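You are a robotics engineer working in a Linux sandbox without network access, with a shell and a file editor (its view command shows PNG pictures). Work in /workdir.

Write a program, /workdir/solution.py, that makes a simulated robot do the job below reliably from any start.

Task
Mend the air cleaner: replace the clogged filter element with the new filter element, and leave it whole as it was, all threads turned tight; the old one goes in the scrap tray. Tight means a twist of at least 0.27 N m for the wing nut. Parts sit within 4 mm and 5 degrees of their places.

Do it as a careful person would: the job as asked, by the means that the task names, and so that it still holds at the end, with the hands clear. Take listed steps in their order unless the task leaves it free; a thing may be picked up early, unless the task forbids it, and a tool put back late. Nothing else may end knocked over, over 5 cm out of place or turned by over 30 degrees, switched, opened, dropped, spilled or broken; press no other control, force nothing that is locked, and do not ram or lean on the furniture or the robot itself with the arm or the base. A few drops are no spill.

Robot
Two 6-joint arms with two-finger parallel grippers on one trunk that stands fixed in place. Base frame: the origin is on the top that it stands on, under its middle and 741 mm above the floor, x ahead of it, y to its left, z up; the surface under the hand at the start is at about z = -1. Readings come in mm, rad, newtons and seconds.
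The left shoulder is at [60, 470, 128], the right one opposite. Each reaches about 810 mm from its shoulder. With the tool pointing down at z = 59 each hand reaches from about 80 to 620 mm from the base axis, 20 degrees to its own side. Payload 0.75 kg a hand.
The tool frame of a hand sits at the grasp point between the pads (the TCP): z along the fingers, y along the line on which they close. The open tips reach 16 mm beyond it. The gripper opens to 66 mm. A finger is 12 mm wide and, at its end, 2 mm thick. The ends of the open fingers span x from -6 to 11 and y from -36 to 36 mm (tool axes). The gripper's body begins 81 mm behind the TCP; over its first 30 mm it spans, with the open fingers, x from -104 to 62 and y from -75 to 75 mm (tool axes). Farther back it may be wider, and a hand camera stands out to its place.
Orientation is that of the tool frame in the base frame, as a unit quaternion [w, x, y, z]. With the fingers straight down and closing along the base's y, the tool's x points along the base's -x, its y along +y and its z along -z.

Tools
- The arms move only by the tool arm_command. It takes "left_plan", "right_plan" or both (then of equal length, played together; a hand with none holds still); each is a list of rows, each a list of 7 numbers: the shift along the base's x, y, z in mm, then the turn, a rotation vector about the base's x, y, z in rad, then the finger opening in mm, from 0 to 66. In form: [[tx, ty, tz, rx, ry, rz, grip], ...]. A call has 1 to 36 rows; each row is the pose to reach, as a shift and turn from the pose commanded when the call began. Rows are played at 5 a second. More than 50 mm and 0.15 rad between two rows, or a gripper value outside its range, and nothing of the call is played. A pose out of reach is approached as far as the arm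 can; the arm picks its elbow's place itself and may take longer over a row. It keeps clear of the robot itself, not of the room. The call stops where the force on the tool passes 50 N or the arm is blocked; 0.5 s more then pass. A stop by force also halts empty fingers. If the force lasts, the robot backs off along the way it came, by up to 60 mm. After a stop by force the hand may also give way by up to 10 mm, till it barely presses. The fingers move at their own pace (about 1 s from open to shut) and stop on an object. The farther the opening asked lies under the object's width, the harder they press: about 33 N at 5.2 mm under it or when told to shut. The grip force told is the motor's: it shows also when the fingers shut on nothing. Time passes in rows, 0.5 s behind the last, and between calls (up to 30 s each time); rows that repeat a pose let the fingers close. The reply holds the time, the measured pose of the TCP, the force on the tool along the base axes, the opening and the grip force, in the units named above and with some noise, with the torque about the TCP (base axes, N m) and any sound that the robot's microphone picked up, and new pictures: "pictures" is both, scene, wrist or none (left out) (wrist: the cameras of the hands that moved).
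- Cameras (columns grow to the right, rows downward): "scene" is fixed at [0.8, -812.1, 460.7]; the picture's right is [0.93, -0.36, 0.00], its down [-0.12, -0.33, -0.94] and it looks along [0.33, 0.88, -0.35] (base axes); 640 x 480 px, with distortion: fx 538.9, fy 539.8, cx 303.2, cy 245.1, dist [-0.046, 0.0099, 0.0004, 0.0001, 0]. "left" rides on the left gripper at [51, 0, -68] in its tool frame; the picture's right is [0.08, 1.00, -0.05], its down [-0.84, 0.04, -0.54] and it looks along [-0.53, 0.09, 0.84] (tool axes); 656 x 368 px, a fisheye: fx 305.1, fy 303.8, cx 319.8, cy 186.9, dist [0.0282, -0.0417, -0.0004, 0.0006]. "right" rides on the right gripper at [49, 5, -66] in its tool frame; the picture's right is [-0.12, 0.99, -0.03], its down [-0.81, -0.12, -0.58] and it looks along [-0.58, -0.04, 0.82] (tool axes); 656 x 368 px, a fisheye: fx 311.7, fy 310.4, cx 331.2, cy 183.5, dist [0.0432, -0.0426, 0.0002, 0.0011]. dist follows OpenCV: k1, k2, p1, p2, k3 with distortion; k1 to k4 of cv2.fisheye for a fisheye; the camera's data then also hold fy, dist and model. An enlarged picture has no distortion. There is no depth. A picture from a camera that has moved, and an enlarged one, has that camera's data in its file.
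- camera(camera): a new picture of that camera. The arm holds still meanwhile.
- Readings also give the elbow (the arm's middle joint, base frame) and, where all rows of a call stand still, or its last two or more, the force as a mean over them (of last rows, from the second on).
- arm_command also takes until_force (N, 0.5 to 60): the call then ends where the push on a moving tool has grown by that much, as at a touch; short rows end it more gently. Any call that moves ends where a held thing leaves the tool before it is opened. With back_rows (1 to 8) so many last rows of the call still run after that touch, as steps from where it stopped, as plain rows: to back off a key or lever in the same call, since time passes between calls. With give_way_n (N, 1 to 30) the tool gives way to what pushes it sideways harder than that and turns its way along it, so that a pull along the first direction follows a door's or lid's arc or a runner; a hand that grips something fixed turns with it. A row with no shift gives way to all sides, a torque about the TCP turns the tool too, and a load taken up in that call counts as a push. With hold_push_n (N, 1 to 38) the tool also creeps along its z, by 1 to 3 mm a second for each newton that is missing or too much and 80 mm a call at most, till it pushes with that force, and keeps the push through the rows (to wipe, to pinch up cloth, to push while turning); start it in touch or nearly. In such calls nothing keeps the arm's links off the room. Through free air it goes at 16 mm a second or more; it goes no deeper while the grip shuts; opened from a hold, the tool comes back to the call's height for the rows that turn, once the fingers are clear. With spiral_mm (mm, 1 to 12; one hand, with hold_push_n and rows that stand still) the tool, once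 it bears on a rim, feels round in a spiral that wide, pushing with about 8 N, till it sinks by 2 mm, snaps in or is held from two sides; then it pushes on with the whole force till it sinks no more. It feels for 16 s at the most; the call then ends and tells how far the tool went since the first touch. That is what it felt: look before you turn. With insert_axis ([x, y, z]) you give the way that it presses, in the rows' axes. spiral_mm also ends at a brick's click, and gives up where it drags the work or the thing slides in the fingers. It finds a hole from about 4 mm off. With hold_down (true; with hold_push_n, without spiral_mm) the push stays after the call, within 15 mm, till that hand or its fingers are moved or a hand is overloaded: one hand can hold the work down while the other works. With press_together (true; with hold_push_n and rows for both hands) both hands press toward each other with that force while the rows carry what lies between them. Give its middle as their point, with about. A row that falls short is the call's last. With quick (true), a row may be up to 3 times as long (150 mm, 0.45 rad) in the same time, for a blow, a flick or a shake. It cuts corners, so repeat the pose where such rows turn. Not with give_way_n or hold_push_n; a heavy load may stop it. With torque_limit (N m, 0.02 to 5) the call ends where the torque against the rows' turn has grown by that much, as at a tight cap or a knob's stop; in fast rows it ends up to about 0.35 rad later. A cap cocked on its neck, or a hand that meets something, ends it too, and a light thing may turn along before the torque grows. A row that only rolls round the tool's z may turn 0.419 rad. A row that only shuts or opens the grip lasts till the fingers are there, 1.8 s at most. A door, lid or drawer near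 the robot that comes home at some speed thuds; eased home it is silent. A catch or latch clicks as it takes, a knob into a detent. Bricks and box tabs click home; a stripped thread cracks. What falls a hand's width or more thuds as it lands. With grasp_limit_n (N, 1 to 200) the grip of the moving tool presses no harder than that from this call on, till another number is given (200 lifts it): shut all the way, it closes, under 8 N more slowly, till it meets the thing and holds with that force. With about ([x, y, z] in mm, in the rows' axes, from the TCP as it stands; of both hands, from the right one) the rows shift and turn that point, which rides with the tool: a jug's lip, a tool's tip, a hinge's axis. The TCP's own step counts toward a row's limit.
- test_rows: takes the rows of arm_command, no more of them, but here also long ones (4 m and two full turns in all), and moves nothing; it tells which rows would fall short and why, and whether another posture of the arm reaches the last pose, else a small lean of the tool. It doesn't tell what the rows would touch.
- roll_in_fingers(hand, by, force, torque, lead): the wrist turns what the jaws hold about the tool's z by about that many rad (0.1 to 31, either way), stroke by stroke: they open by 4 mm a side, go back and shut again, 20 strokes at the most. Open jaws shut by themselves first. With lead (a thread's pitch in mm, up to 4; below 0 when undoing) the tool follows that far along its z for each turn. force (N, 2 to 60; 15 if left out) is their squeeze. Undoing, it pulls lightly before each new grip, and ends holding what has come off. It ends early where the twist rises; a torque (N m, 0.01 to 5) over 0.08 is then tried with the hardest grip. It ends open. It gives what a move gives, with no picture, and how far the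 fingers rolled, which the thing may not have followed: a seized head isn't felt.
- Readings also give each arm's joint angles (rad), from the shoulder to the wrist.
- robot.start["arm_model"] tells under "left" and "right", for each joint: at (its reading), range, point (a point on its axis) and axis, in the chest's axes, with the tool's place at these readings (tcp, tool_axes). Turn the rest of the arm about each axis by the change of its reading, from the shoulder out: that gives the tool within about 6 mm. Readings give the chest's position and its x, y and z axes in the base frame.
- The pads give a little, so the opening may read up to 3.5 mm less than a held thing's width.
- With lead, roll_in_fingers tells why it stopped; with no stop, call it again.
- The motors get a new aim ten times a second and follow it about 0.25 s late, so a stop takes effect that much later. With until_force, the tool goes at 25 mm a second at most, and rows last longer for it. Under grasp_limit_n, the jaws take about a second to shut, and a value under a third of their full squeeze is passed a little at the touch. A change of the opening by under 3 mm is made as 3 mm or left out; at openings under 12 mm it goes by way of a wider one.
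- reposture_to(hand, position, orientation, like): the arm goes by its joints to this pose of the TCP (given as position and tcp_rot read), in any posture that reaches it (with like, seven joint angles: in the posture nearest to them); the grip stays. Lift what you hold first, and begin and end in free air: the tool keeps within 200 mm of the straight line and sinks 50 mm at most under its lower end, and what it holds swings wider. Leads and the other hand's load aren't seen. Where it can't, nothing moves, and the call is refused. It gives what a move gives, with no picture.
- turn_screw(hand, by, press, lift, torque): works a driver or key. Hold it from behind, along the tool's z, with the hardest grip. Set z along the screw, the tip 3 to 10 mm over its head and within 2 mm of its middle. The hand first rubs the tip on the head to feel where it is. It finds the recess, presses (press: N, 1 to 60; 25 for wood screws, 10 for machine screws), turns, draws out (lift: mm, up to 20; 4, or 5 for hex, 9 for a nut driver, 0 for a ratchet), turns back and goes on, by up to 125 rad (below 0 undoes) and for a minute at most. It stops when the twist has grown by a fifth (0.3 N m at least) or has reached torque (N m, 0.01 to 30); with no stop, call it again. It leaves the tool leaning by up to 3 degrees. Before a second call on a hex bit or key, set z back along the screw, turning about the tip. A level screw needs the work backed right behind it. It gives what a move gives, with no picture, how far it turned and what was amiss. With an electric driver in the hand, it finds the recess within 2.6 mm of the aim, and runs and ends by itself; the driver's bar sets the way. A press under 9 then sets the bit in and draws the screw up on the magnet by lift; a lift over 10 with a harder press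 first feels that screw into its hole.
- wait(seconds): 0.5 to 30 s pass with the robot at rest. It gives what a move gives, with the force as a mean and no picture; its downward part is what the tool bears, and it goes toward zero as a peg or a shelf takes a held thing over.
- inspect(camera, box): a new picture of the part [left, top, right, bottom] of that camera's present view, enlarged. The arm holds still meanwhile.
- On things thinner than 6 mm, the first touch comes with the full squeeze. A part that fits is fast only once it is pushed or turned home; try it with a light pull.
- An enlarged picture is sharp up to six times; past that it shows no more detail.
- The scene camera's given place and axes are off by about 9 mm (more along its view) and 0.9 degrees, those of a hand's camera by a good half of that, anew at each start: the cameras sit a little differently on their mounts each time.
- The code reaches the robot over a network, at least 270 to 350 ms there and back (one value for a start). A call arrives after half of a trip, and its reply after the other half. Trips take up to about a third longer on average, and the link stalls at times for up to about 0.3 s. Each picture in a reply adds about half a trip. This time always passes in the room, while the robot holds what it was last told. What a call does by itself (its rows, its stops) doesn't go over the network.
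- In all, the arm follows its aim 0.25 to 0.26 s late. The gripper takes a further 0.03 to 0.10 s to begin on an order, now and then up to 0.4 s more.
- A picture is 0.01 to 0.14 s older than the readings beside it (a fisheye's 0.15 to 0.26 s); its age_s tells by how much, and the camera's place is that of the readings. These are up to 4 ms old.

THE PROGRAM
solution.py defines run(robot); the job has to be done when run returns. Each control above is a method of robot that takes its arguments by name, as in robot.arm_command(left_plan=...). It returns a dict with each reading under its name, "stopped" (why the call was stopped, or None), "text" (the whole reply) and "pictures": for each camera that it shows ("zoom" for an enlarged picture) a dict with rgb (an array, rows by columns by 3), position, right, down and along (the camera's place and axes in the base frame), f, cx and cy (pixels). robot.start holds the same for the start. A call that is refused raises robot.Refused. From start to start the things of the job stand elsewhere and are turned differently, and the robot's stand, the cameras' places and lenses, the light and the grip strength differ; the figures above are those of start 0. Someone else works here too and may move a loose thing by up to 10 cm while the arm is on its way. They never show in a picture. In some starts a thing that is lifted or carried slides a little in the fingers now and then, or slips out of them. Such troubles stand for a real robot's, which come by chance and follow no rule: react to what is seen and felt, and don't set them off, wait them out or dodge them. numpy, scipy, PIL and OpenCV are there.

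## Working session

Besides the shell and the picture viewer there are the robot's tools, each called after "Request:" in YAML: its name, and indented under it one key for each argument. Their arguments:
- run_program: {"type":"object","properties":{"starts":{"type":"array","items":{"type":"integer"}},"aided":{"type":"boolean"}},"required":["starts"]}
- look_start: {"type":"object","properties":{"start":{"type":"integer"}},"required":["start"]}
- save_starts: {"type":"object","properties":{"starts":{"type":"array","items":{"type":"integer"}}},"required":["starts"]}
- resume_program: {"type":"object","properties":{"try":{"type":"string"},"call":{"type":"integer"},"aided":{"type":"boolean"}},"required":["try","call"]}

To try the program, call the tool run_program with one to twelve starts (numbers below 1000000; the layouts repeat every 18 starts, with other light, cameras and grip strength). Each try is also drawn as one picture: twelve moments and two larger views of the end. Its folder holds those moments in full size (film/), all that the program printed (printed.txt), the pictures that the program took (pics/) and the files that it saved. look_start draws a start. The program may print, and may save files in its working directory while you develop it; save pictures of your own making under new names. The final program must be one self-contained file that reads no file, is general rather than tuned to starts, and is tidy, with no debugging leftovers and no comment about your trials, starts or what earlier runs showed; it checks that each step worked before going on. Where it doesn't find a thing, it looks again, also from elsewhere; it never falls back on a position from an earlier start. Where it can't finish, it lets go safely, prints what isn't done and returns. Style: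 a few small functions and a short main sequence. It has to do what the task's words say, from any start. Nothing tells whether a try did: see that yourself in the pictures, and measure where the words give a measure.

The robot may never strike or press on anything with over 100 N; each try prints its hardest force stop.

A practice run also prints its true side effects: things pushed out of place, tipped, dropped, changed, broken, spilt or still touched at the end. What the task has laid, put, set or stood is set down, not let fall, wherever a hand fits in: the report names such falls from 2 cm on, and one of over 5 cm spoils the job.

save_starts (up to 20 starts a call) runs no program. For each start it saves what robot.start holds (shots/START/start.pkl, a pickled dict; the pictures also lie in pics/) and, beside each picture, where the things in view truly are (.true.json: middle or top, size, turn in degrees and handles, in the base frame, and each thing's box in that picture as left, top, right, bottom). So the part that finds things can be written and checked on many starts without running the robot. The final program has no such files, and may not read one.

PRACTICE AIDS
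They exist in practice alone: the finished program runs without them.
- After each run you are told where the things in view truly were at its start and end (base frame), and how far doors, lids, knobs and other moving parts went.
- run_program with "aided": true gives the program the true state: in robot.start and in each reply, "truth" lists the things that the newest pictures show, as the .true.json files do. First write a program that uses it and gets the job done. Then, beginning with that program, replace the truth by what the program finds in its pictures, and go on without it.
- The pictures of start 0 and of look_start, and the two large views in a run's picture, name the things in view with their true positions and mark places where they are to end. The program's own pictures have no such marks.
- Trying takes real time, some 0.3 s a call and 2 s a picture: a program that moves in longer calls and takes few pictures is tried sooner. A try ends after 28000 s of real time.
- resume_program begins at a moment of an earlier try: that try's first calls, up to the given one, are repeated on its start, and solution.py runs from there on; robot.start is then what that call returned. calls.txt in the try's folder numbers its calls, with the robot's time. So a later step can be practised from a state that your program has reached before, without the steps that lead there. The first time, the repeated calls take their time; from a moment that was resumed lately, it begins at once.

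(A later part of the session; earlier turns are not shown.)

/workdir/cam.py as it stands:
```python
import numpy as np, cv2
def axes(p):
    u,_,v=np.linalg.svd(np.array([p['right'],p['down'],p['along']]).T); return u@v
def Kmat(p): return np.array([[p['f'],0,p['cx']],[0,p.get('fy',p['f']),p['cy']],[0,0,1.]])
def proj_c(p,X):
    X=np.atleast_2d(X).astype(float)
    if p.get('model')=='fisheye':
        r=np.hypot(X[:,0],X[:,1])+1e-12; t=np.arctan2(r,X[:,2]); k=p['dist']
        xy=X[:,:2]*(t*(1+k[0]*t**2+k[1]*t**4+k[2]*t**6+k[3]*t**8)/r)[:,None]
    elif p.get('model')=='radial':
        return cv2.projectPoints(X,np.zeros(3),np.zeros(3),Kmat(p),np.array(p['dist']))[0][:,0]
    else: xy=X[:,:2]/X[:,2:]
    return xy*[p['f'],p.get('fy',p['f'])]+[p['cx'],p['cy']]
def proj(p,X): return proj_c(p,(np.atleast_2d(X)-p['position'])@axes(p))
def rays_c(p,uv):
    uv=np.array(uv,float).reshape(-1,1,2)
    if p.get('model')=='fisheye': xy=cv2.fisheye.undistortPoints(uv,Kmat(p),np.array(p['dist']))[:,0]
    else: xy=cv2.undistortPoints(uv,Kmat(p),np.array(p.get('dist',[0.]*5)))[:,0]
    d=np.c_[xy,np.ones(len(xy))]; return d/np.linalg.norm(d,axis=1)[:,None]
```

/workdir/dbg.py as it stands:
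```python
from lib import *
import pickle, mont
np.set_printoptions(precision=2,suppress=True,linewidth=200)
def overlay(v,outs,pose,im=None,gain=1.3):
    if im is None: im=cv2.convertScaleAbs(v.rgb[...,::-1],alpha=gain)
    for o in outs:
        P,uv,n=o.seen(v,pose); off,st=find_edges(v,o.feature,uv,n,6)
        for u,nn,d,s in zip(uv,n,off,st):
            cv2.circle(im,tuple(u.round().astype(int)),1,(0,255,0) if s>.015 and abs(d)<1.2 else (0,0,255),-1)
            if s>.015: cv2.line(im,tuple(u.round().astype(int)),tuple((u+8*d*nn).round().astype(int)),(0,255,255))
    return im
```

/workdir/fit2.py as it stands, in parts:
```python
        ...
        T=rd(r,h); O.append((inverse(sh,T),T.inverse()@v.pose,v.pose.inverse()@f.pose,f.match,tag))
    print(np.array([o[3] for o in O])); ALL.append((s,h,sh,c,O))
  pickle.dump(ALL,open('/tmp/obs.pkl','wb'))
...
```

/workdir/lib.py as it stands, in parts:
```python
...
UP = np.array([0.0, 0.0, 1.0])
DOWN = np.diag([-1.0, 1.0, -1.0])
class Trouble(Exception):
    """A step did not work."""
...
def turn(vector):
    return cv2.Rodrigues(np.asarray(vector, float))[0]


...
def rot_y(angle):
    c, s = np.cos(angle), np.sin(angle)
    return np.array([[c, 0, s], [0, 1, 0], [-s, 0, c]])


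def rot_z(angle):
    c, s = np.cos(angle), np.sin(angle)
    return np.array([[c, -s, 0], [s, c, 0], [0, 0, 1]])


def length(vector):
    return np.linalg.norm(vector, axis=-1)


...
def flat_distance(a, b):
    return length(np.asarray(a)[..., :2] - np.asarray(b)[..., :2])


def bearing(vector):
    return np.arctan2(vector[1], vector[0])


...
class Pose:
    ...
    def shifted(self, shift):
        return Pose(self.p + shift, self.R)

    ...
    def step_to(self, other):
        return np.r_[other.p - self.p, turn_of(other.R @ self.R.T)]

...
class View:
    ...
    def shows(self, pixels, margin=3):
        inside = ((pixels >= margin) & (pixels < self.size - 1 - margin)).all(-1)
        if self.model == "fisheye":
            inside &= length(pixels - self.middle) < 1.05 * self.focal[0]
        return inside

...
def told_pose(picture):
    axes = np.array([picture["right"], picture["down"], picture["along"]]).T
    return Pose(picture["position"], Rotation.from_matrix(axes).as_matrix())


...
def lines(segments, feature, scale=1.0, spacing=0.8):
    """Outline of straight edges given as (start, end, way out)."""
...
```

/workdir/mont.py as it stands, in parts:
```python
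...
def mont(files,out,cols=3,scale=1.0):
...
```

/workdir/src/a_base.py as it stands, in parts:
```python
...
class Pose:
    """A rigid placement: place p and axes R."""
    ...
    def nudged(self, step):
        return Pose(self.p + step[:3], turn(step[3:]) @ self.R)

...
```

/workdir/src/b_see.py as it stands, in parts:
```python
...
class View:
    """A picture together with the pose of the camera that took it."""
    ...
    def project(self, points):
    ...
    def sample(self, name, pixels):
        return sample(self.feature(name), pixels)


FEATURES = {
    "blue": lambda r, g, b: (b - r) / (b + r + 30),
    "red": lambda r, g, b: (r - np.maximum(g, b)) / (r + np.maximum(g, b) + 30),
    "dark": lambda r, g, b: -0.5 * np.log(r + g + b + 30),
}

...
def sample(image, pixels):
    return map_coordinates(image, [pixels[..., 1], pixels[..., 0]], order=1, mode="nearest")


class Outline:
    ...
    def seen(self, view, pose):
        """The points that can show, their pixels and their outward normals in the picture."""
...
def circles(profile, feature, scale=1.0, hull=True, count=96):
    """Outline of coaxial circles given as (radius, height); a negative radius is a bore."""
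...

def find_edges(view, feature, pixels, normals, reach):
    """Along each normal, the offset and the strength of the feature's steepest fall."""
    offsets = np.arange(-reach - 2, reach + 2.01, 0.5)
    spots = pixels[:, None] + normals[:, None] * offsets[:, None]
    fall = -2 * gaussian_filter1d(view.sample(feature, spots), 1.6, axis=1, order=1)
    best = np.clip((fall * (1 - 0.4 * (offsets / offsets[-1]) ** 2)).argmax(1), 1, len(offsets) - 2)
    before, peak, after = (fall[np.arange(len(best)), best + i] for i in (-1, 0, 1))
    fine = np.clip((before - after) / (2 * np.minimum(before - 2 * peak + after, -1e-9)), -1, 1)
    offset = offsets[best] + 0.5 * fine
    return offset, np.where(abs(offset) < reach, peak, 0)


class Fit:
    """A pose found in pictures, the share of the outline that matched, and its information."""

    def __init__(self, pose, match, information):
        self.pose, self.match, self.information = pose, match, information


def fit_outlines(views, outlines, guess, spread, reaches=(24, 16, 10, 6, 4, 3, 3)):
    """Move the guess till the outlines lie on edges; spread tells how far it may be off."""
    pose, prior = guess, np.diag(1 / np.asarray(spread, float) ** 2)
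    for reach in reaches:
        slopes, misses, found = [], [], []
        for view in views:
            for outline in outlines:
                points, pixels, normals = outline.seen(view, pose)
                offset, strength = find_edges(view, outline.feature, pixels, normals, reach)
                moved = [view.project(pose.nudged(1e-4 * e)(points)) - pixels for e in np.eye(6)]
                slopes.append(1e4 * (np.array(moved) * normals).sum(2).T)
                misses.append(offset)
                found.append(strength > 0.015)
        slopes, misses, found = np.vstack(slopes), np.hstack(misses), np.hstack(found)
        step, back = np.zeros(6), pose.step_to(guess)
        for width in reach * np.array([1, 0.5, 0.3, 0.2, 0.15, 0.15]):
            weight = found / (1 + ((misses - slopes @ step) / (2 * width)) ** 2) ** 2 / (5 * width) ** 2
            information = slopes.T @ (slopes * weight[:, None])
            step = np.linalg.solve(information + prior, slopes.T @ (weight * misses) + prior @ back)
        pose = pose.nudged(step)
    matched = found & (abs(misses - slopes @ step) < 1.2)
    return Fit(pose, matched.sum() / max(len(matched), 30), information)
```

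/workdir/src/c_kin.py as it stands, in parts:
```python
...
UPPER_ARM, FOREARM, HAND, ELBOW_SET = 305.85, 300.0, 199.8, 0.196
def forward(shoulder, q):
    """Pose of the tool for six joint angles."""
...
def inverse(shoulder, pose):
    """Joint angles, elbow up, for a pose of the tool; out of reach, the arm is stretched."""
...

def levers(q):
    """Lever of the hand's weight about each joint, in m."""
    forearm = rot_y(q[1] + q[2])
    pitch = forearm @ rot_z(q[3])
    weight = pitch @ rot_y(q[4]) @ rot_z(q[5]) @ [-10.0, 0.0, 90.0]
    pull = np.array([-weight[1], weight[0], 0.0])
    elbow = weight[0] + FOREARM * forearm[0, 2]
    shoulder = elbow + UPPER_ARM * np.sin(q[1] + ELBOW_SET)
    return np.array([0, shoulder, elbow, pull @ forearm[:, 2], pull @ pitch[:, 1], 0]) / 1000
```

View /tmp/m.jpg

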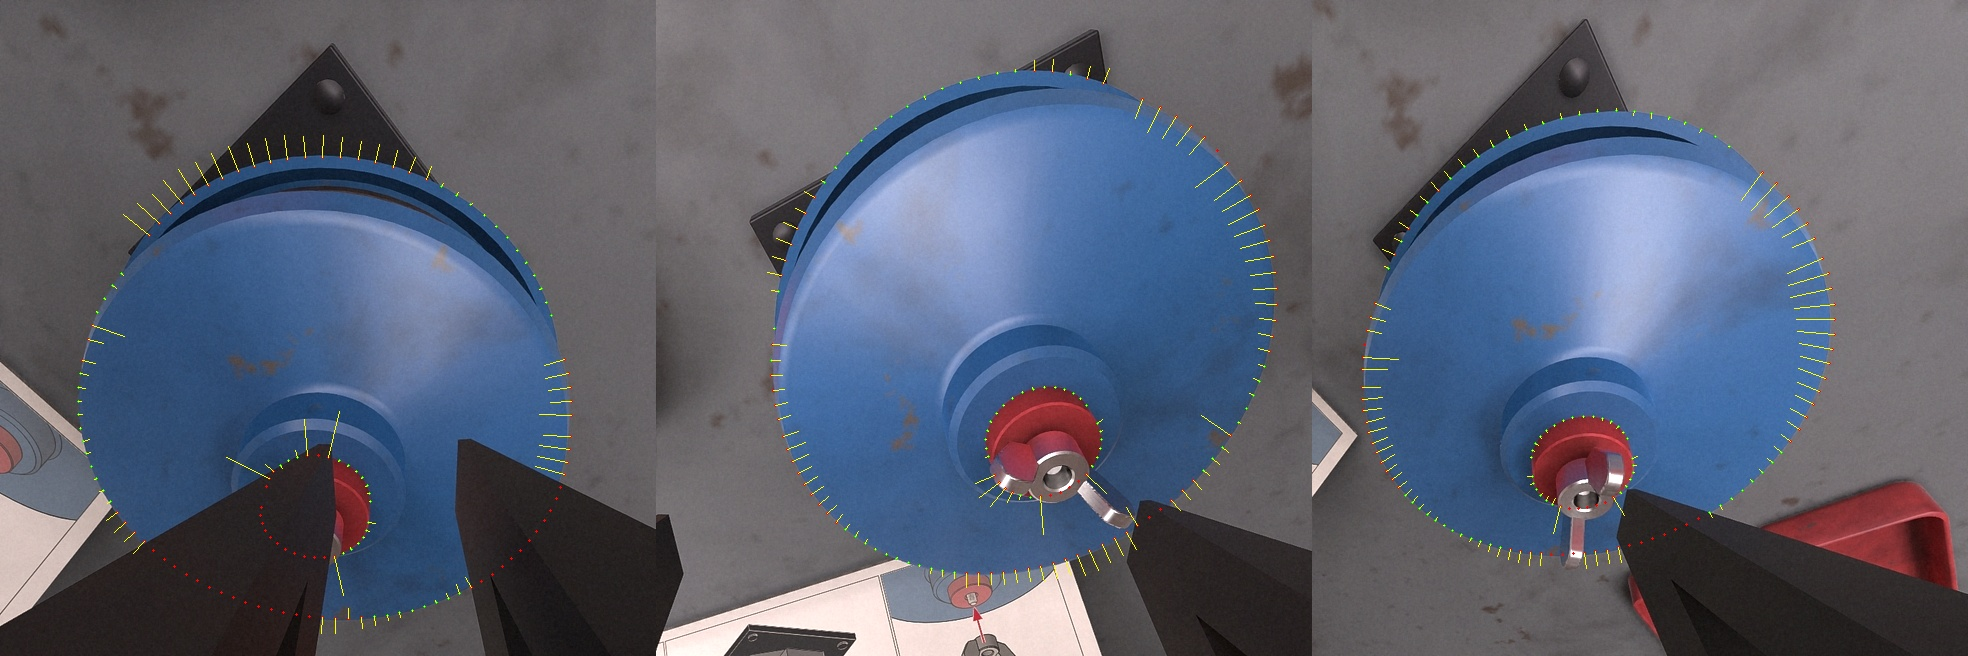

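```bash
cd /workdir && python3 - <<'EOF'
s=open('src/b_see.py').read()
a=s.index('def find_edges'); b=s.index('class Fit')
s=s[:a]+'''def find_edges(view, feature, pixels, normals, reach):
    """Along each normal, the offset of the edge where the feature falls, and whether there is one.

    Colour is blurrier than brightness, so a near search goes by the plain contrast.
    """
    offsets = np.arange(-reach - 3, reach + 3.01, 0.5)
    spots = pixels[:, None] + normals[:, None] * offsets[:, None]

    def fall_of(name):
        return -2 * gaussian_filter1d(view.sample(name, spots), 1.2, axis=1, order=1)

    fall = fall_of(feature or "green")
    found = fall.max(1) > 0.012
    if reach <= 4 or feature is None:
        fall = length(np.stack([fall_of(name) for name in ("r", "green", "b")], -1))
        found = (found | (feature is None)) & (fall.max(1) > 2.5)
    best = np.clip((fall * (1 - 0.5 * (offsets / offsets[-1]) ** 2)).argmax(1), 1, len(offsets) - 2)
    before, peak, after = (fall[np.arange(len(best)), best + i] for i in (-1, 0, 1))
    fine = np.clip((before - after) / (2 * np.minimum(before - 2 * peak + after, -1e-9)), -1, 1)
    offset = offsets[best] + 0.5 * fine
    return offset, found & (abs(offset) < reach)


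'''+s[b:]
s=s.replace('offset, strength = find_edges','offset, there = find_edges').replace('found.append(strength > 0.015)','found.append(there)')
s=s.replace('FEATURES = {\n','FEATURES = {\n    "r": lambda r, g, b: r,\n    "g": lambda r, g, b: g,\n    "b": lambda r, g, b: b,\n').replace('"green"','"g"').replace('(24, 16, 10, 6, 4, 3, 3)','(24, 16, 10, 6, 4, 3, 2)')
open('src/b_see.py','w').write(s)
EOF
cat src/[a-c]_*.py > lib.py; rm /tmp/obs.pkl; sed -i 's/4,3,3)/4,3,2)/; s/print(np.array(\[o\[3\] for o in O\]))/print(np.percentile([o[3] for o in O],[0,10,50,90]))/; /if s==10: print/d' fit2.py; python3 fit2.py
```

```text
[0.45 0.61 0.83 0.89]
[0.49 0.56 0.79 0.87]
[0.47 0.61 0.83 0.9 ]
[0.49 0.6  0.84 0.92]
0 right 58 off [-1.09  0.1  -2.16  1.41  2.15  0.51] cam [-1.6  -0.56  4.46] [ 0.08 -0.19  0.07] c [-0.34 -0.62  0.76] flex [-11.37  84.95  85.7   44.61] 0.0255 rms [0.27 0.31 0.73 0.31 0.33] last [0.4  0.5  1.15 0.42 0.4 ]
9 left 53 off [-0.67  0.24 -0.68  1.84  0.09  2.41] cam [ 5.34 -2.16 -2.38] [ 0.44 -0.18  0.14] c [-0.22  0.41  0.16] flex [-10.98  21.68  54.27 121.69] 0.024 rms [0.31 0.21 0.43 0.29 0.21] last [0.3  0.27 0.61 0.21 0.25]
10 right 58 off [-1.4   0.07 -1.17  2.7   1.52  1.11] cam [-2.39 -1.18  1.06] [ 0.05 -0.27  0.12] c [-0.16 -0.26  4.48] flex [  -7.02   60.75 -141.43 -224.56] 0.022 rms [0.19 0.31 0.67 0.2  0.23] last [0.28 0.46 1.09 0.28 0.3 ]
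6 left 56 off [-0.38 -0.3   0.61 -0.32 -1.6  -1.62] cam [-0.5  -3.14  8.04] [ 0.18 -0.21 -0.06] c [ 0.42 -3.12  0.66] flex [ -7.59 -14.32 -29.86  42.54] 0.0244 rms [0.23 0.3  0.64 0.23 0.27] last [0.34 0.49 1.04 0.35 0.36]
```

```bash
cd /workdir && sed -i 's/find_edges(v,o.feature,uv,n,6)/find_edges(v,o.feature,uv,n,4)/' dbg.py && cat > geo3.py <<'EOF'
from dbg import *
G=np.array([(57,67),(61.1,77.8),(61,100.5),(59.4,109),(12,124.3),(12,131.7)])
views=[]
for s in (10,0):
    st,h,D,V=pickle.load(open(f'runs/005_start{s}/D.pkl','rb')); V=[v for v in V if v[2] is not None]
    lid={t['name']:t for t in st['truth']}['air cleaner lid']; k=lid['size'][0]/124; c=np.array([*lid['centre'][:2],lid['foot_top_z'][1]])
    views+=[[View(V[i][3]),k,Pose(c)] for i in [0,1,2,5,6]+list(range(39,63,2))]
def outs(G,k): return [circles(G[:4]-[0,124],'blue',k),circles(G[4:]-[0,124],'red',k,count=32)]
for v in views: v[2]=fit_outlines([v[0]],outs(G,v[1]),v[2],[15,15,15,.05,.05,1e-3],(60,40,24,16,10,6)).pose
for it in range(12):
    n=G.size; H=np.zeros((n+6*len(views),)*2); b=np.zeros(len(H)); rs=[]
    for i,(v,k,P) in enumerate(views):
        for oi,o in enumerate(outs(G,k)):
            pts,uv,nn=o.seen(v,P); r,ok=find_edges(v,o.feature,uv,nn,4); idx=[np.argmin(length(o.points-p)) for p in pts]
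            wt=ok/(1+(r/(3 if it<5 else .7))**2)**2; Jm=np.zeros((len(r),len(H)))
            for j in range(5): Jm[:,n+6*i+j]=((v.project(P.nudged(np.eye(6)[j]*1e-4)(pts))-uv)*nn).sum(1)*1e4
            for j in range(n): Jm[:,j]=((v.project(P(outs(G+np.eye(n)[j].reshape(-1,2)*1e-4,k)[oi].points[idx]))-uv)*nn).sum(1)*1e4
            H+=Jm.T@(Jm*wt[:,None]); b+=Jm.T@(wt*r); rs+=list(abs(r[ok]))
    reg=np.ones(len(H))*.3; reg[[4,5]]=1e9
    d=np.linalg.solve(H+np.diag(reg),b); G=G+d[:n].reshape(-1,2)
    for i,v in enumerate(views): v[2]=v[2].nudged(d[n+6*i:n+6*i+6])
print(np.percentile(rs,[50,75,90]),G.tolist())
mont.mont([overlay(v,outs(G,k),P) for v,k,P in (views[0],views[7],views[-3])],'/tmp/m.jpg',3,.8)
EOF
python3 geo3.py
```

```text
[0.12 0.25 0.72] [[57.0, 67.0], [62.087863175704044, 79.29626499707933], [60.99999999035158, 100.49999999363739], [59.12658690622205, 109.40604345093791], [11.98370201254675, 126.00706783318009], [12.04658570674848, 132.78958391302598]]
```

View /tmp/m.jpg

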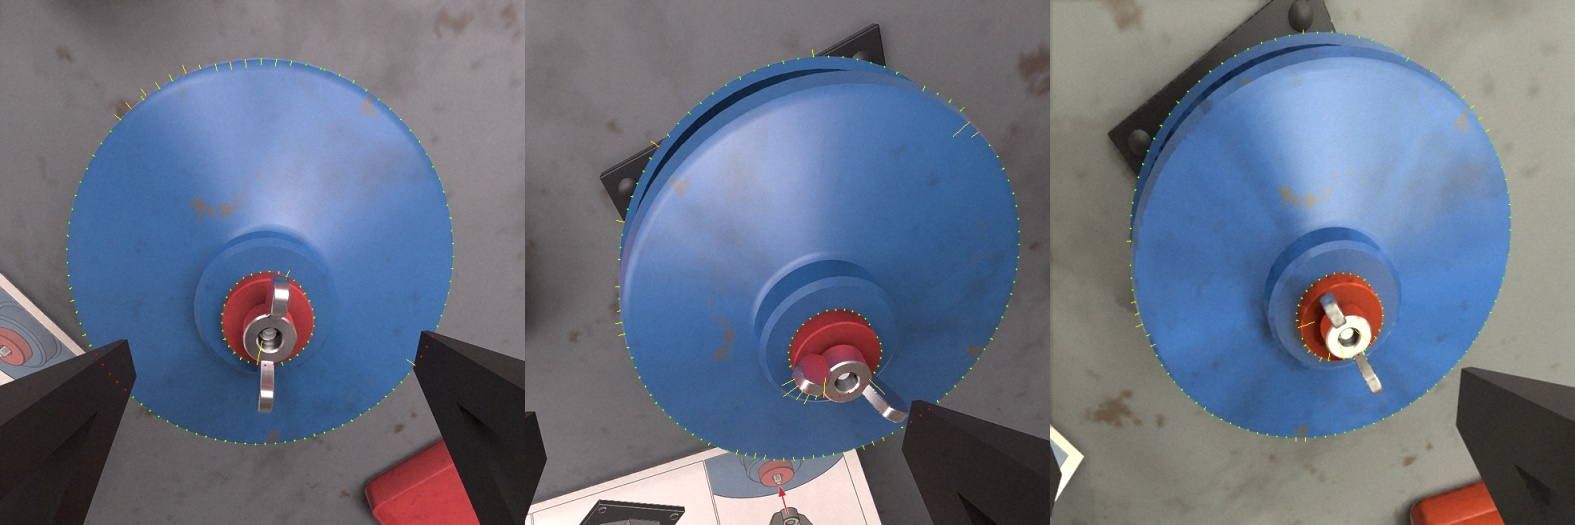

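```bash
cd /workdir && rm /tmp/obs.pkl; sed -i 's/^CL=.*/CL=[(57,67),(62.05,78.7),(61,100),(59.1,108.8)]; WA=[(12,124.8),(12,132)]/' fit2.py; python3 fit2.py
```

```text
[0.66 0.86 0.93 0.95]
[0.71 0.83 0.88 0.94]
[0.66 0.84 0.92 0.96]
[0.78 0.84 0.93 0.96]
0 right 63 off [-1.12 -0.12 -0.82  1.35  2.13  0.53] cam [-1.99 -0.66  3.39] [0.05 0.   0.07] c [-0.49 -1.78  0.3 ] flex [-2.28 24.16 31.13 18.45] 0.0263 rms [0.17 0.19 0.24 0.11 0.11] last [0.17 0.25 0.26 0.1  0.08]
9 left 63 off [-0.72  0.47 -0.42  1.93  0.08  2.44] cam [ 5.03 -1.95 -4.45] [0.5  0.04 0.15] c [-0.3   0.66  0.14] flex [-13.8   13.35  16.34  32.49] 0.0298 rms [0.13 0.12 0.16 0.07 0.1 ] last [0.16 0.14 0.17 0.06 0.1 ]
10 right 63 off [-1.47 -0.05 -0.21  2.79  1.27  1.24] cam [-2.75 -1.22  3.23] [ 0.05 -0.22  0.09] c [-0.16 -0.29  0.54] flex [ -0.18  19.43 -46.43 -59.7 ] 0.0298 rms [0.13 0.14 0.32 0.12 0.1 ] last [0.18 0.18 0.49 0.16 0.12]
6 left 63 off [-0.33 -0.25  0.05 -0.4  -1.29 -1.63] cam [-0.93 -3.09  8.65] [ 0.2  -0.07 -0.05] c [ 0.43 -3.21  0.58] flex [-4.7  -0.35  3.18  2.79] 0.0296 rms [0.13 0.13 0.17 0.1  0.09] last [0.14 0.13 0.17 0.09 0.07]
```

```bash
cd /workdir
python3 - <<'EOF'
s=open('/workdir/src/c_kin.py').read()
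s=s[:s.index('def levers')]
s+='''def slack(q):
    """Middle and half width of the band in which each joint rests off its command."""
    reach = UPPER_ARM * np.sin(q[1] + ELBOW_SET) + FOREARM * np.sin(q[1] + q[2])
    reach += 50 * np.sin(q[1] + q[2] + q[4])
    return (np.array([0, 0.063 * (reach - 92), 6.5, 0, 0, 0]) / 1000,
            np.array([2.5, 4.5 + 0.031 * reach, 7.5, 2.8, 4, 3]) / 1000)


def finger_edges(opening, rise=22):
    """The fingers' edges that the hand's camera sees, in the tool frame."""
    edges = []
    for side in (1, -1):
        near = np.array([TIP_X + 5, side * opening / 2, TIP_Z])
        far, outer = near - [10, 0, 0], near + [0, side * 1.5, 0]
        edges += [(outer + rise * np.array([0.17, 0.5 * side, -1]), outer, (1, 0, 0)),
                  (near, far, (0, -side, 0)),
                  (far, far + rise * np.array([-0.38, 0.1 * side, -1]), (0, -side, 0))]
    return edges


class Arm:
    """One arm with its hand and camera; poses are true ones, as far as it is calibrated."""

    def __init__(self, robot, name):
        self.robot, self.name = robot, name
        self.side = 1 if name == "left" else -1
        self.shoulder = np.add(robot.start["arm_model"][name]["point"][1], robot.start["chest position"])
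        self.offsets, self.mount_error = np.zeros(6), np.zeros(6)
        self.read(robot.start)
        self.lag = np.zeros(6)
        self.grip = self.opening
        self.lens = robot.start["pictures"][name]
        self.told_mount = forward(self.shoulder, self.q).inverse() @ told_pose(self.lens)

    def read(self, reply):
        w, *xyz = reply[self.name + "_tcp_rot"]
        told = Pose(reply[self.name + "_position"], Rotation.from_quat([*xyz, w]).as_matrix())
        self.q = inverse(self.shoulder, told)
        self.opening = reply[self.name + "_opening"]
        self.twist = np.dot(reply[self.name + "_moment"], told.R[:, 2])
        self.reply = reply

    @property
    def pose(self):
        return forward(self.shoulder, self.q + self.offsets)

    @property
    def mount(self):
        return self.told_mount.nudged(self.mount_error)

    def joints(self, pose):
        return inverse(self.shoulder, pose) - self.offsets

    def reaches(self, pose, bend=0.5):
        q = self.joints(pose)
        return (bend < q[2] - ELBOW_SET < 2.5 and q[1] < 1.15 and abs(q[3]) < 1.4
                and 0.3 < q[4] < 2.13 and abs(q[5]) < 2.9)

    def command(self, targets, grip=None, contact=False, **options):
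        """Pass through joint targets, leading each joint by the slack that it takes up."""
        self.grip = self.grip if grip is None else float(np.clip(grip, 0, 66))
        start, before, lag, rows = forward(self.shoulder, self.q - self.lag), self.q, self.lag, []
        for target in targets:
            middle, half = slack(target)
            moving = abs(target - before) > 4e-4
            led = np.where(moving, middle - np.sign(target - before) * half, lag)
            if abs(led - lag).max() > 0.012:
                rows.append(before - led)
            rows.append(target - led)
            before, lag = np.where(moving, target, before), led
        plan = [[*start.step_to(forward(self.shoulder, row)), self.grip] for row in rows]
        was = self.q
        self.read(self.robot.arm_command(**{self.name + "_plan": plan}, **options))
        self.lag = self.q - rows[-1]
        if self.reply["stopped"] or "out of reach" in self.reply["text"]:
            self.lag = middle
        elif not contact:
            self.lag = np.where(abs(self.q - was) > 0.004, lag, np.clip(self.lag, middle - half, middle + half))

    def path(self, pose, step):
        """Joint targets on an even sweep about the shoulder from here to the pose."""
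        first, last, here = self.q, self.joints(pose), self.pose
        change = abs(last - first)
        swing = abs((last - first) @ [1, 0, 0, 0, 0, -1]) + change[3] + abs((last - first) @ [0, 1, 1, 0, 1, 0])
        count = int(max(1.2 * length(pose.p - here.p) / step, swing / 0.125, change[0] / 0.1)) + 1
        ends = [(bearing(p), length(p[:2]), p[2]) for p in (here.p - self.shoulder, pose.p - self.shoulder)]
        targets = []
        for q, (angle, reach, z) in zip(np.linspace(first, last, count + 1), np.linspace(*ends, count + 1)):
            axes = forward(self.shoulder, q + self.offsets).R
            targets.append(self.joints(Pose(self.shoulder + rot_z(angle) @ [reach, 0, z], axes)))
        return targets[1:]

    def move(self, pose, grip=None, step=30, **options):
        targets = self.path(pose, step)
        for first in range(0, len(targets), 30):
            self.command(targets[first:first + 30], grip, **options)
            if self.reply["stopped"]:
                return False
        return True

    def settle(self, pose, within=0.6, grip=None, step=30, tries=6):
        """Move, then correct till the tool rests at the pose."""
        for _ in range(tries):
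            self.move(pose, grip, step)
            miss = self.pose.step_to(pose)
            if length(miss * [1, 1, 0.5, 40, 40, 20]) < within:
                break

    def set_grip(self, grip, **options):
        self.grip = float(np.clip(grip, 0, 66))
        self.read(self.robot.arm_command(**{self.name + "_plan": [[0] * 6 + [self.grip]]}, **options))

    def view_of(self, picture):
        told_tool = told_pose(picture) @ self.told_mount.inverse()
        tool = forward(self.shoulder, inverse(self.shoulder, told_tool) + self.offsets)
        view = View(picture, tool @ self.mount)
        view.tool, view.opening = tool, self.opening
        return view

    def look(self):
        return self.view_of(self.robot.camera(camera=self.name)["pictures"][self.name])

    def zoom(self, point, radius):
        """An enlarged view of the ball of that radius about the point."""
        whole = View(self.lens, self.pose @ self.mount)
        half = whole.focal[0] * np.arcsin(min(0.75, radius / length(point - whole.pose.p)))
        half = max(half, 56)
        middle = np.clip(whole.project(point), [half, 20], whole.size - [half, 20])
        span = np.array([half, min(half, middle[1], whole.size[1] - middle[1])])
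        box = [int(v) for v in np.r_[middle - span, middle + span]]
        return self.view_of(self.robot.inspect(camera=self.name, box=box)["pictures"]["zoom"])

    def aimed(self, point, back, lean=0.0, roll=0.0, sway=0.0):
        """The tool's pose that far back from a point, leaning away from the shoulder."""
        axes = rot_z(bearing(point - self.shoulder)) @ turn([sway, -lean, 0]) @ DOWN @ rot_z(roll)
        return Pose(point - back * axes[:, 2], axes)

    def least_lean(self, point, back, bend=0.6):
        """The smallest lean at which the tool reaches that far back from the point."""
        for lean in np.arange(0, 1.0, 0.01):
            if self.reaches(self.aimed(point, back, lean), bend):
                return lean
        raise Trouble("a place is out of reach")

'''
s=s.replace("0.196\n","0.196\nTIP_X, TIP_Z = 4.0, 16.0  # middle of the finger tips in the tool frame\n",1)
open('/workdir/src/c_kin.py','w').write(s)
EOF
cat > src/d_find.py <<'EOF'

# ---------------------------------------------------------------- the parts

# Circles as (radius, height) in design units. The lid and the cleaner have their origin
# at the top of the lid's boss, the other parts at their foot.
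LID = [(61, -24), (59.1, -15.2)]
PAN = [(57, -57), (62.05, -45.3)]
WASHER = [(12, 0.6), (12, 7.9)]
TABLE_DROP = 119.7
USUAL_SCALE = 1.17


def rings(radii, height, count=16):
    return circles([(r, height) for r in radii], None, count=count).points


def unhidden(view):
    """Map of a hand camera's picture that is 0 where the fingers hide the room."""
    clear = np.ones(view.rgb.shape[:2], np.float32)
    for side in (1, -1):
        y = view.opening / 2
        corners = [(x, side * (y + out), z) for x, out, z in (
            (11, -1, 17), (11, 4, 17), (-3, -1, 17), (-30, 4, -55), (-30, 45, -55), (19, 36, -28), (24, 48, -50))]
        cv2.fillConvexPoly(clear, cv2.convexHull(view.project(view.tool(corners)).astype(np.int32)), 0)
    return clear


def evidence(views, feature, level, points):
    """For each point, from 1 where the views show the feature to -1 where they don't; 0 if unseen."""
    votes, seen = 0, 0
    for view in views:
        pixels = view.project(points)
        known = view.shows(pixels) * sample(unhidden(view), pixels)
        votes += known * np.clip((view.sample(feature, pixels) - level) / 0.04, -1, 1)
        seen += known
    return votes / np.maximum(seen, 1)


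def grid(low, high, step, z):
    xy = np.mgrid[low[0]:high[0]:step, low[1]:high[1]:step].reshape(2, -1).T
    return np.c_[xy, np.full(len(xy), z)]


def best_place(views, places, *tests):
    """The place that does best in all tests of (feature, level, points, sign), and its score."""
    scores = np.array([sign * evidence(views, feature, level, places[:, None] + points).mean(1)
                       for feature, level, points, sign in tests])
    best = (scores.mean(0) + scores.min(0)).argmax()
    return places[best], scores[:, best].min()


def fit_fingers(views):
    """The true pose of the tool as the fingers show it in views from one place."""
    shifts = np.mgrid[-14:15:1.5, -14:15:1.5, -16:17:2].reshape(3, -1).T @ views[0].tool.R.T
    score, outlines = 0, [lines(finger_edges(view.opening), "dark") for view in views]
    for view, outline in zip(views, outlines):
        points, _, normals = (part[::2] for part in outline.seen(view, view.tool))
        pixels = view.project(view.tool(points) + shifts[:, None])
        dark = cv2.GaussianBlur(view.feature("dark"), (0, 0), 3)
        contrast = sample(dark, pixels - 5 * normals) - sample(dark, pixels + 5 * normals)
        score += np.clip(contrast, -0.15, 0.15).mean(1)
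    guess = views[0].tool.shifted(shifts[score.argmax()])
    return fit_outlines(views[:1], outlines[:1], guess, [2, 2, 2, 0.006, 0.006, 0.006], (10, 8, 6, 4, 3, 2))

EOF
cat > src/e_cell.py <<'EOF'

# ---------------------------------------------------------------- the workplace

class Cell:
    """The robot and what it has learnt about its workplace."""

    def __init__(self, robot):
        self.robot = robot
        self.arms = [Arm(robot, "left"), Arm(robot, "right")]
        self.scale = USUAL_SCALE
        self.top = None  # where the top of the seated lid's boss is
        self.near = self.far = None

    @property
    def table(self):
        return self.top[2] - TABLE_DROP * self.scale

    def on_axis(self, height):
        return self.top + UP * height * self.scale


def park(arm):
    arm.move(Pose([250, arm.side * 400, 330], DOWN))


def survey_poses(arm):
    for x, y, yaw in ((240, 220, 0.0), (300, 260, -1.2), (330, 160, 0.8)):
        yield Pose([x, arm.side * y, 330], rot_z(arm.side * yaw) @ rot_y(0.15) @ DOWN)


def find_cleaner(cell):
    places, views = grid((150, -260), (500, 260), 6, 135), []
    for poses in zip(*map(survey_poses, cell.arms)):
        for arm, pose in zip(cell.arms, poses):
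            arm.move(pose, 66)
        views += [arm.look() for arm in cell.arms]
        cell.top, score = best_place(views, places, ("blue", 0.12, rings((35, 45, 55), -18), 1),
                                     ("blue", 0.12, rings((95, 110), -18), -1))
        if score > 0.5:
            cell.near, cell.far = sorted(cell.arms, key=lambda arm: flat_distance(arm.shoulder, cell.top))
            return views
    raise Trouble("the air cleaner was not found")


def sight_cleaner(cell, arm):
    """Views of the closed cleaner from several postures, as (joints, its pose in the camera)."""
    outlines = [circles(LID + PAN, "blue", cell.scale), circles(WASHER, "red", cell.scale, count=32)]
    guess, sights = Pose(cell.top), []
    for back, lean, roll, sway in ((170, 0.25, -0.8, 0), (130, 0.1, -2.2, 0.25), (85, 0, -1.6, 0),
                                   (85, 0, 0.3, 0), (85, 0, 2.2, 0), (150, 0.1, 1.0, -0.25)):
        lean += arm.least_lean(cell.top, back, 0.75)
        arm.move(arm.aimed(guess.p, back, lean, roll * arm.side, sway), 66)
        view = arm.zoom(guess.p - 25 * UP, 105)
        fit = fit_outlines([view], outlines, guess, [20, 20, 20, 0.06, 0.06, 1e-3],
                           (70, 50, 35, 24, 16, 10, 6, 4, 3, 2))
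        note("sight", arm.name, fit.match, fit.pose.p, show=(view, outlines, fit.pose))
        if fit.match > 0.55:
            guess = fit.pose
            sights.append((arm.joints(view.tool), view.pose.inverse() @ fit.pose))
    if len(sights) < 4:
        raise Trouble("the air cleaner could not be measured")
    return sights


def sight_fingers(arm):
    """The middle of the finger tips in the camera's frame."""
    for attempt in range(3):
        views = []
        for opening in (35, 66):
            arm.set_grip(opening)
            views.insert(0, arm.zoom(arm.pose([TIP_X, 0, TIP_Z]), 50))
        fit = fit_fingers(views)
        note("fingers", arm.name, fit.match, show=(views[0], [lines(finger_edges(66), "dark")], fit.pose))
        if fit.match > 0.6:
            return (views[0].pose.inverse() @ fit.pose)([TIP_X, 0, TIP_Z])
        arm.move(arm.pose @ Pose(R=rot_z(-0.7 * arm.side)))
    raise Trouble("the fingers could not be measured")


def calibrate(cell):
    """Find the joints' offsets, the cameras' mounts and the cleaner's place and size together."""
    data = []
    for arm, other in ((cell.far, cell.near), (cell.near, cell.far)):
        park(other)
        data.append((arm, sight_cleaner(cell, arm), sight_fingers(arm)))
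    spread = np.r_[[0.02, 0.008, 0.012, 0.03, 0.03, 0.03], [4] * 3, [0.006] * 3]

    def misses(x):
        out = []
        for (arm, sights, tips), own in zip(data, x[4:].reshape(2, 12)):
            mount = arm.told_mount.nudged(own[6:])
            out += [own / spread, (mount(tips) - [TIP_X, 0, TIP_Z]) / 0.2]
            for q, seen in sights:
                lid = forward(arm.shoulder, q + own[:6]) @ mount @ Pose(seen.p * x[3], seen.R)
                out += [(lid.p - x[:3]) / 0.3, lid.R[:2, 2] / 0.003]
        return np.concatenate(out)

    x = least_squares(misses, np.r_[cell.top, 1, np.zeros(24)], loss="soft_l1", f_scale=2, x_scale="jac").x
    cell.top, cell.scale = x[:3], cell.scale * x[3]
    for (arm, _, _), own in zip(data, x[4:].reshape(2, 12)):
        arm.offsets, arm.mount_error = own[:6], own[6:]
        note("cal", arm.name, np.degrees(own[:6]), own[6:9], np.degrees(own[9:]))
    note("cleaner", cell.top, "size", cell.scale * 124 / 1.029, "rms", misses(x).std(), keep=[(a.name, a.shoulder, a.told_mount, s, t) for a, s, t in data])

EOF
cat > src/y_debug.py <<'EOF'

# DEBUG
import pickle as _pk, time as _tm, os as _os
np.set_printoptions(precision=2, suppress=True, linewidth=200)
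_N = [0, 0, 0.0, {}]
def _fmt(a): return round(float(a), 2) if isinstance(a, (float, np.floating)) else a
def _plain(o):
    if isinstance(o, Pose): return ('Pose', o.p, o.R)
    if isinstance(o, View): return ('View', {k: _plain(v) for k, v in o.__dict__.items() if k not in ('features', 'rgb')}, cv2.imencode('.png', o.rgb)[1])
    if isinstance(o, (list, tuple)): return [_plain(v) for v in o]
    if isinstance(o, dict): return {k: _plain(v) for k, v in o.items()}
    return o
def _rich(o):
    if isinstance(o, tuple) and o[0] == 'Pose': return Pose(o[1], o[2])
    if isinstance(o, tuple) and o[0] == 'View':
        v = View.__new__(View); v.__dict__.update(_rich(o[1])); v.features = {}; v.rgb = cv2.imdecode(o[2], 1); return v
    if isinstance(o, list): return [_rich(v) for v in o]
    if isinstance(o, dict): return {k: _rich(v) for k, v in o.items()}
    return o
def _draw(show):
    v = show[0]; im = cv2.convertScaleAbs(v.rgb[..., ::-1], alpha=1.3)
    for outs, pose in zip(show[1::2], show[2::2]):
        for o in outs:
            for u in o.seen(v, pose)[1]: cv2.circle(im, tuple(int(a) for a in u.round()), 1, (0, 255, 0), -1)
    return im
def note(*a, show=None, keep=None):
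    _N[0] += 1
    print(f'#{_N[0]} c{_N[1]} t{_N[2]:.0f}', *map(_fmt, a), flush=True)
    _os.makedirs('dbg', exist_ok=True); name = f'dbg/{_N[0]:03d}_' + str(a[0]).replace(' ', '_')
    if show:
        cv2.imwrite(name + '.jpg', _draw(show))
        keep = dict(view=show[0], poses=list(show[2::2]), keep=keep)
    if keep is not None: _pk.dump(_plain(dict(data=keep, truth=_N[3], cell={k: v for k, v in _C[0].__dict__.items() if k in ('top', 'scale')})), open(name + '.pkl', 'wb'))
_C = [None]
class Spy:
    def __init__(s, r):
        s.r = r; s.start = r.start; s.Refused = r.Refused
        for t in r.start.get('truth') or []: _N[3][t['name']] = t
    def __getattr__(s, n):
        def f(**k):
            r = getattr(s.r, n)(**k); _N[1] += 1; _N[2] = r.get('time', _N[2])
            for t in r.get('truth') or []: _N[3][t['name']] = t
            if n not in ('camera', 'inspect'):
                odd = [l for l in r['text'].split('\n') if not l.startswith(('time', 'left_', 'right_', 'chest', 'left joints', 'right joints'))]
                if odd or r['stopped']: print(f'  ! c{_N[1]} t{_N[2]:.0f}', r['stopped'], odd, flush=True)
            return r
        return f
def truth(*names):
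    for n, t in _N[3].items():
        if any(w in n for w in names): print('   truth', n, t.get('centre'), 'yaw', t['yaw'], 'tilt', t.get('tilt'), t.get('foot_top_z'))
def checkpoint(cell, name):
    d = {k: (v.name if isinstance(v, Arm) else v) for k, v in cell.__dict__.items() if k not in ('robot', 'arms')}
    _pk.dump(_plain(dict(cell=d, arms=[{k: v for k, v in a.__dict__.items() if k not in ('robot', 'reply')} for a in cell.arms], n=_N)), open(f'ck_{name}.pkl', 'wb'))
    print('CHECKPOINT', name, 'call', _N[1], flush=True)
def restore(robot, path):
    d = _rich(_pk.load(open(path, 'rb'))); cell = Cell.__new__(Cell); cell.__dict__.update(d['cell']); cell.robot = robot; cell.arms = []; _N[:] = d['n']
    for a in d['arms']:
        arm = Arm.__new__(Arm); arm.__dict__.update(a); arm.robot = robot; arm.reply = robot.start; cell.arms.append(arm)
    for k in ('near', 'far'): setattr(cell, k, cell.arms[getattr(cell, k) == 'right'])
    _C[0] = cell
    return cell
EOF
cat > src/z_main.py <<'EOF'
def run(robot):
    t0=_tm.time()
    cell = _C[0] = Cell(Spy(robot))
    views=find_cleaner(cell); note('rough',cell.top,keep=views)
    calibrate(cell); truth('lid','nut')
    checkpoint(cell,'cal')
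    arm=cell.near
    for back,roll in ((45,0),(30,0.5),(30,2)):
        p=cell.on_axis(25); T=arm.aimed(p,back,arm.least_lean(p,back),roll)
        for i in range(4):
            arm.move(T,45); note('servo',arm.pose.step_to(T)*[1,1,1,57,57,57],arm.q)
        v=arm.zoom(cell.on_axis(15),32); note('nut',show=(v,[circles(WASHER,'red',cell.scale)],Pose(cell.top)))
    print('real',_tm.time()-t0)
EOF
echo 'cd /workdir; cat src/[a-y]_*.py > lib.py; cat src/[a-z]_*.py > solution.py; python3 -c "import solution"' > build.sh; sh build.sh
```

```text
(no output)
```

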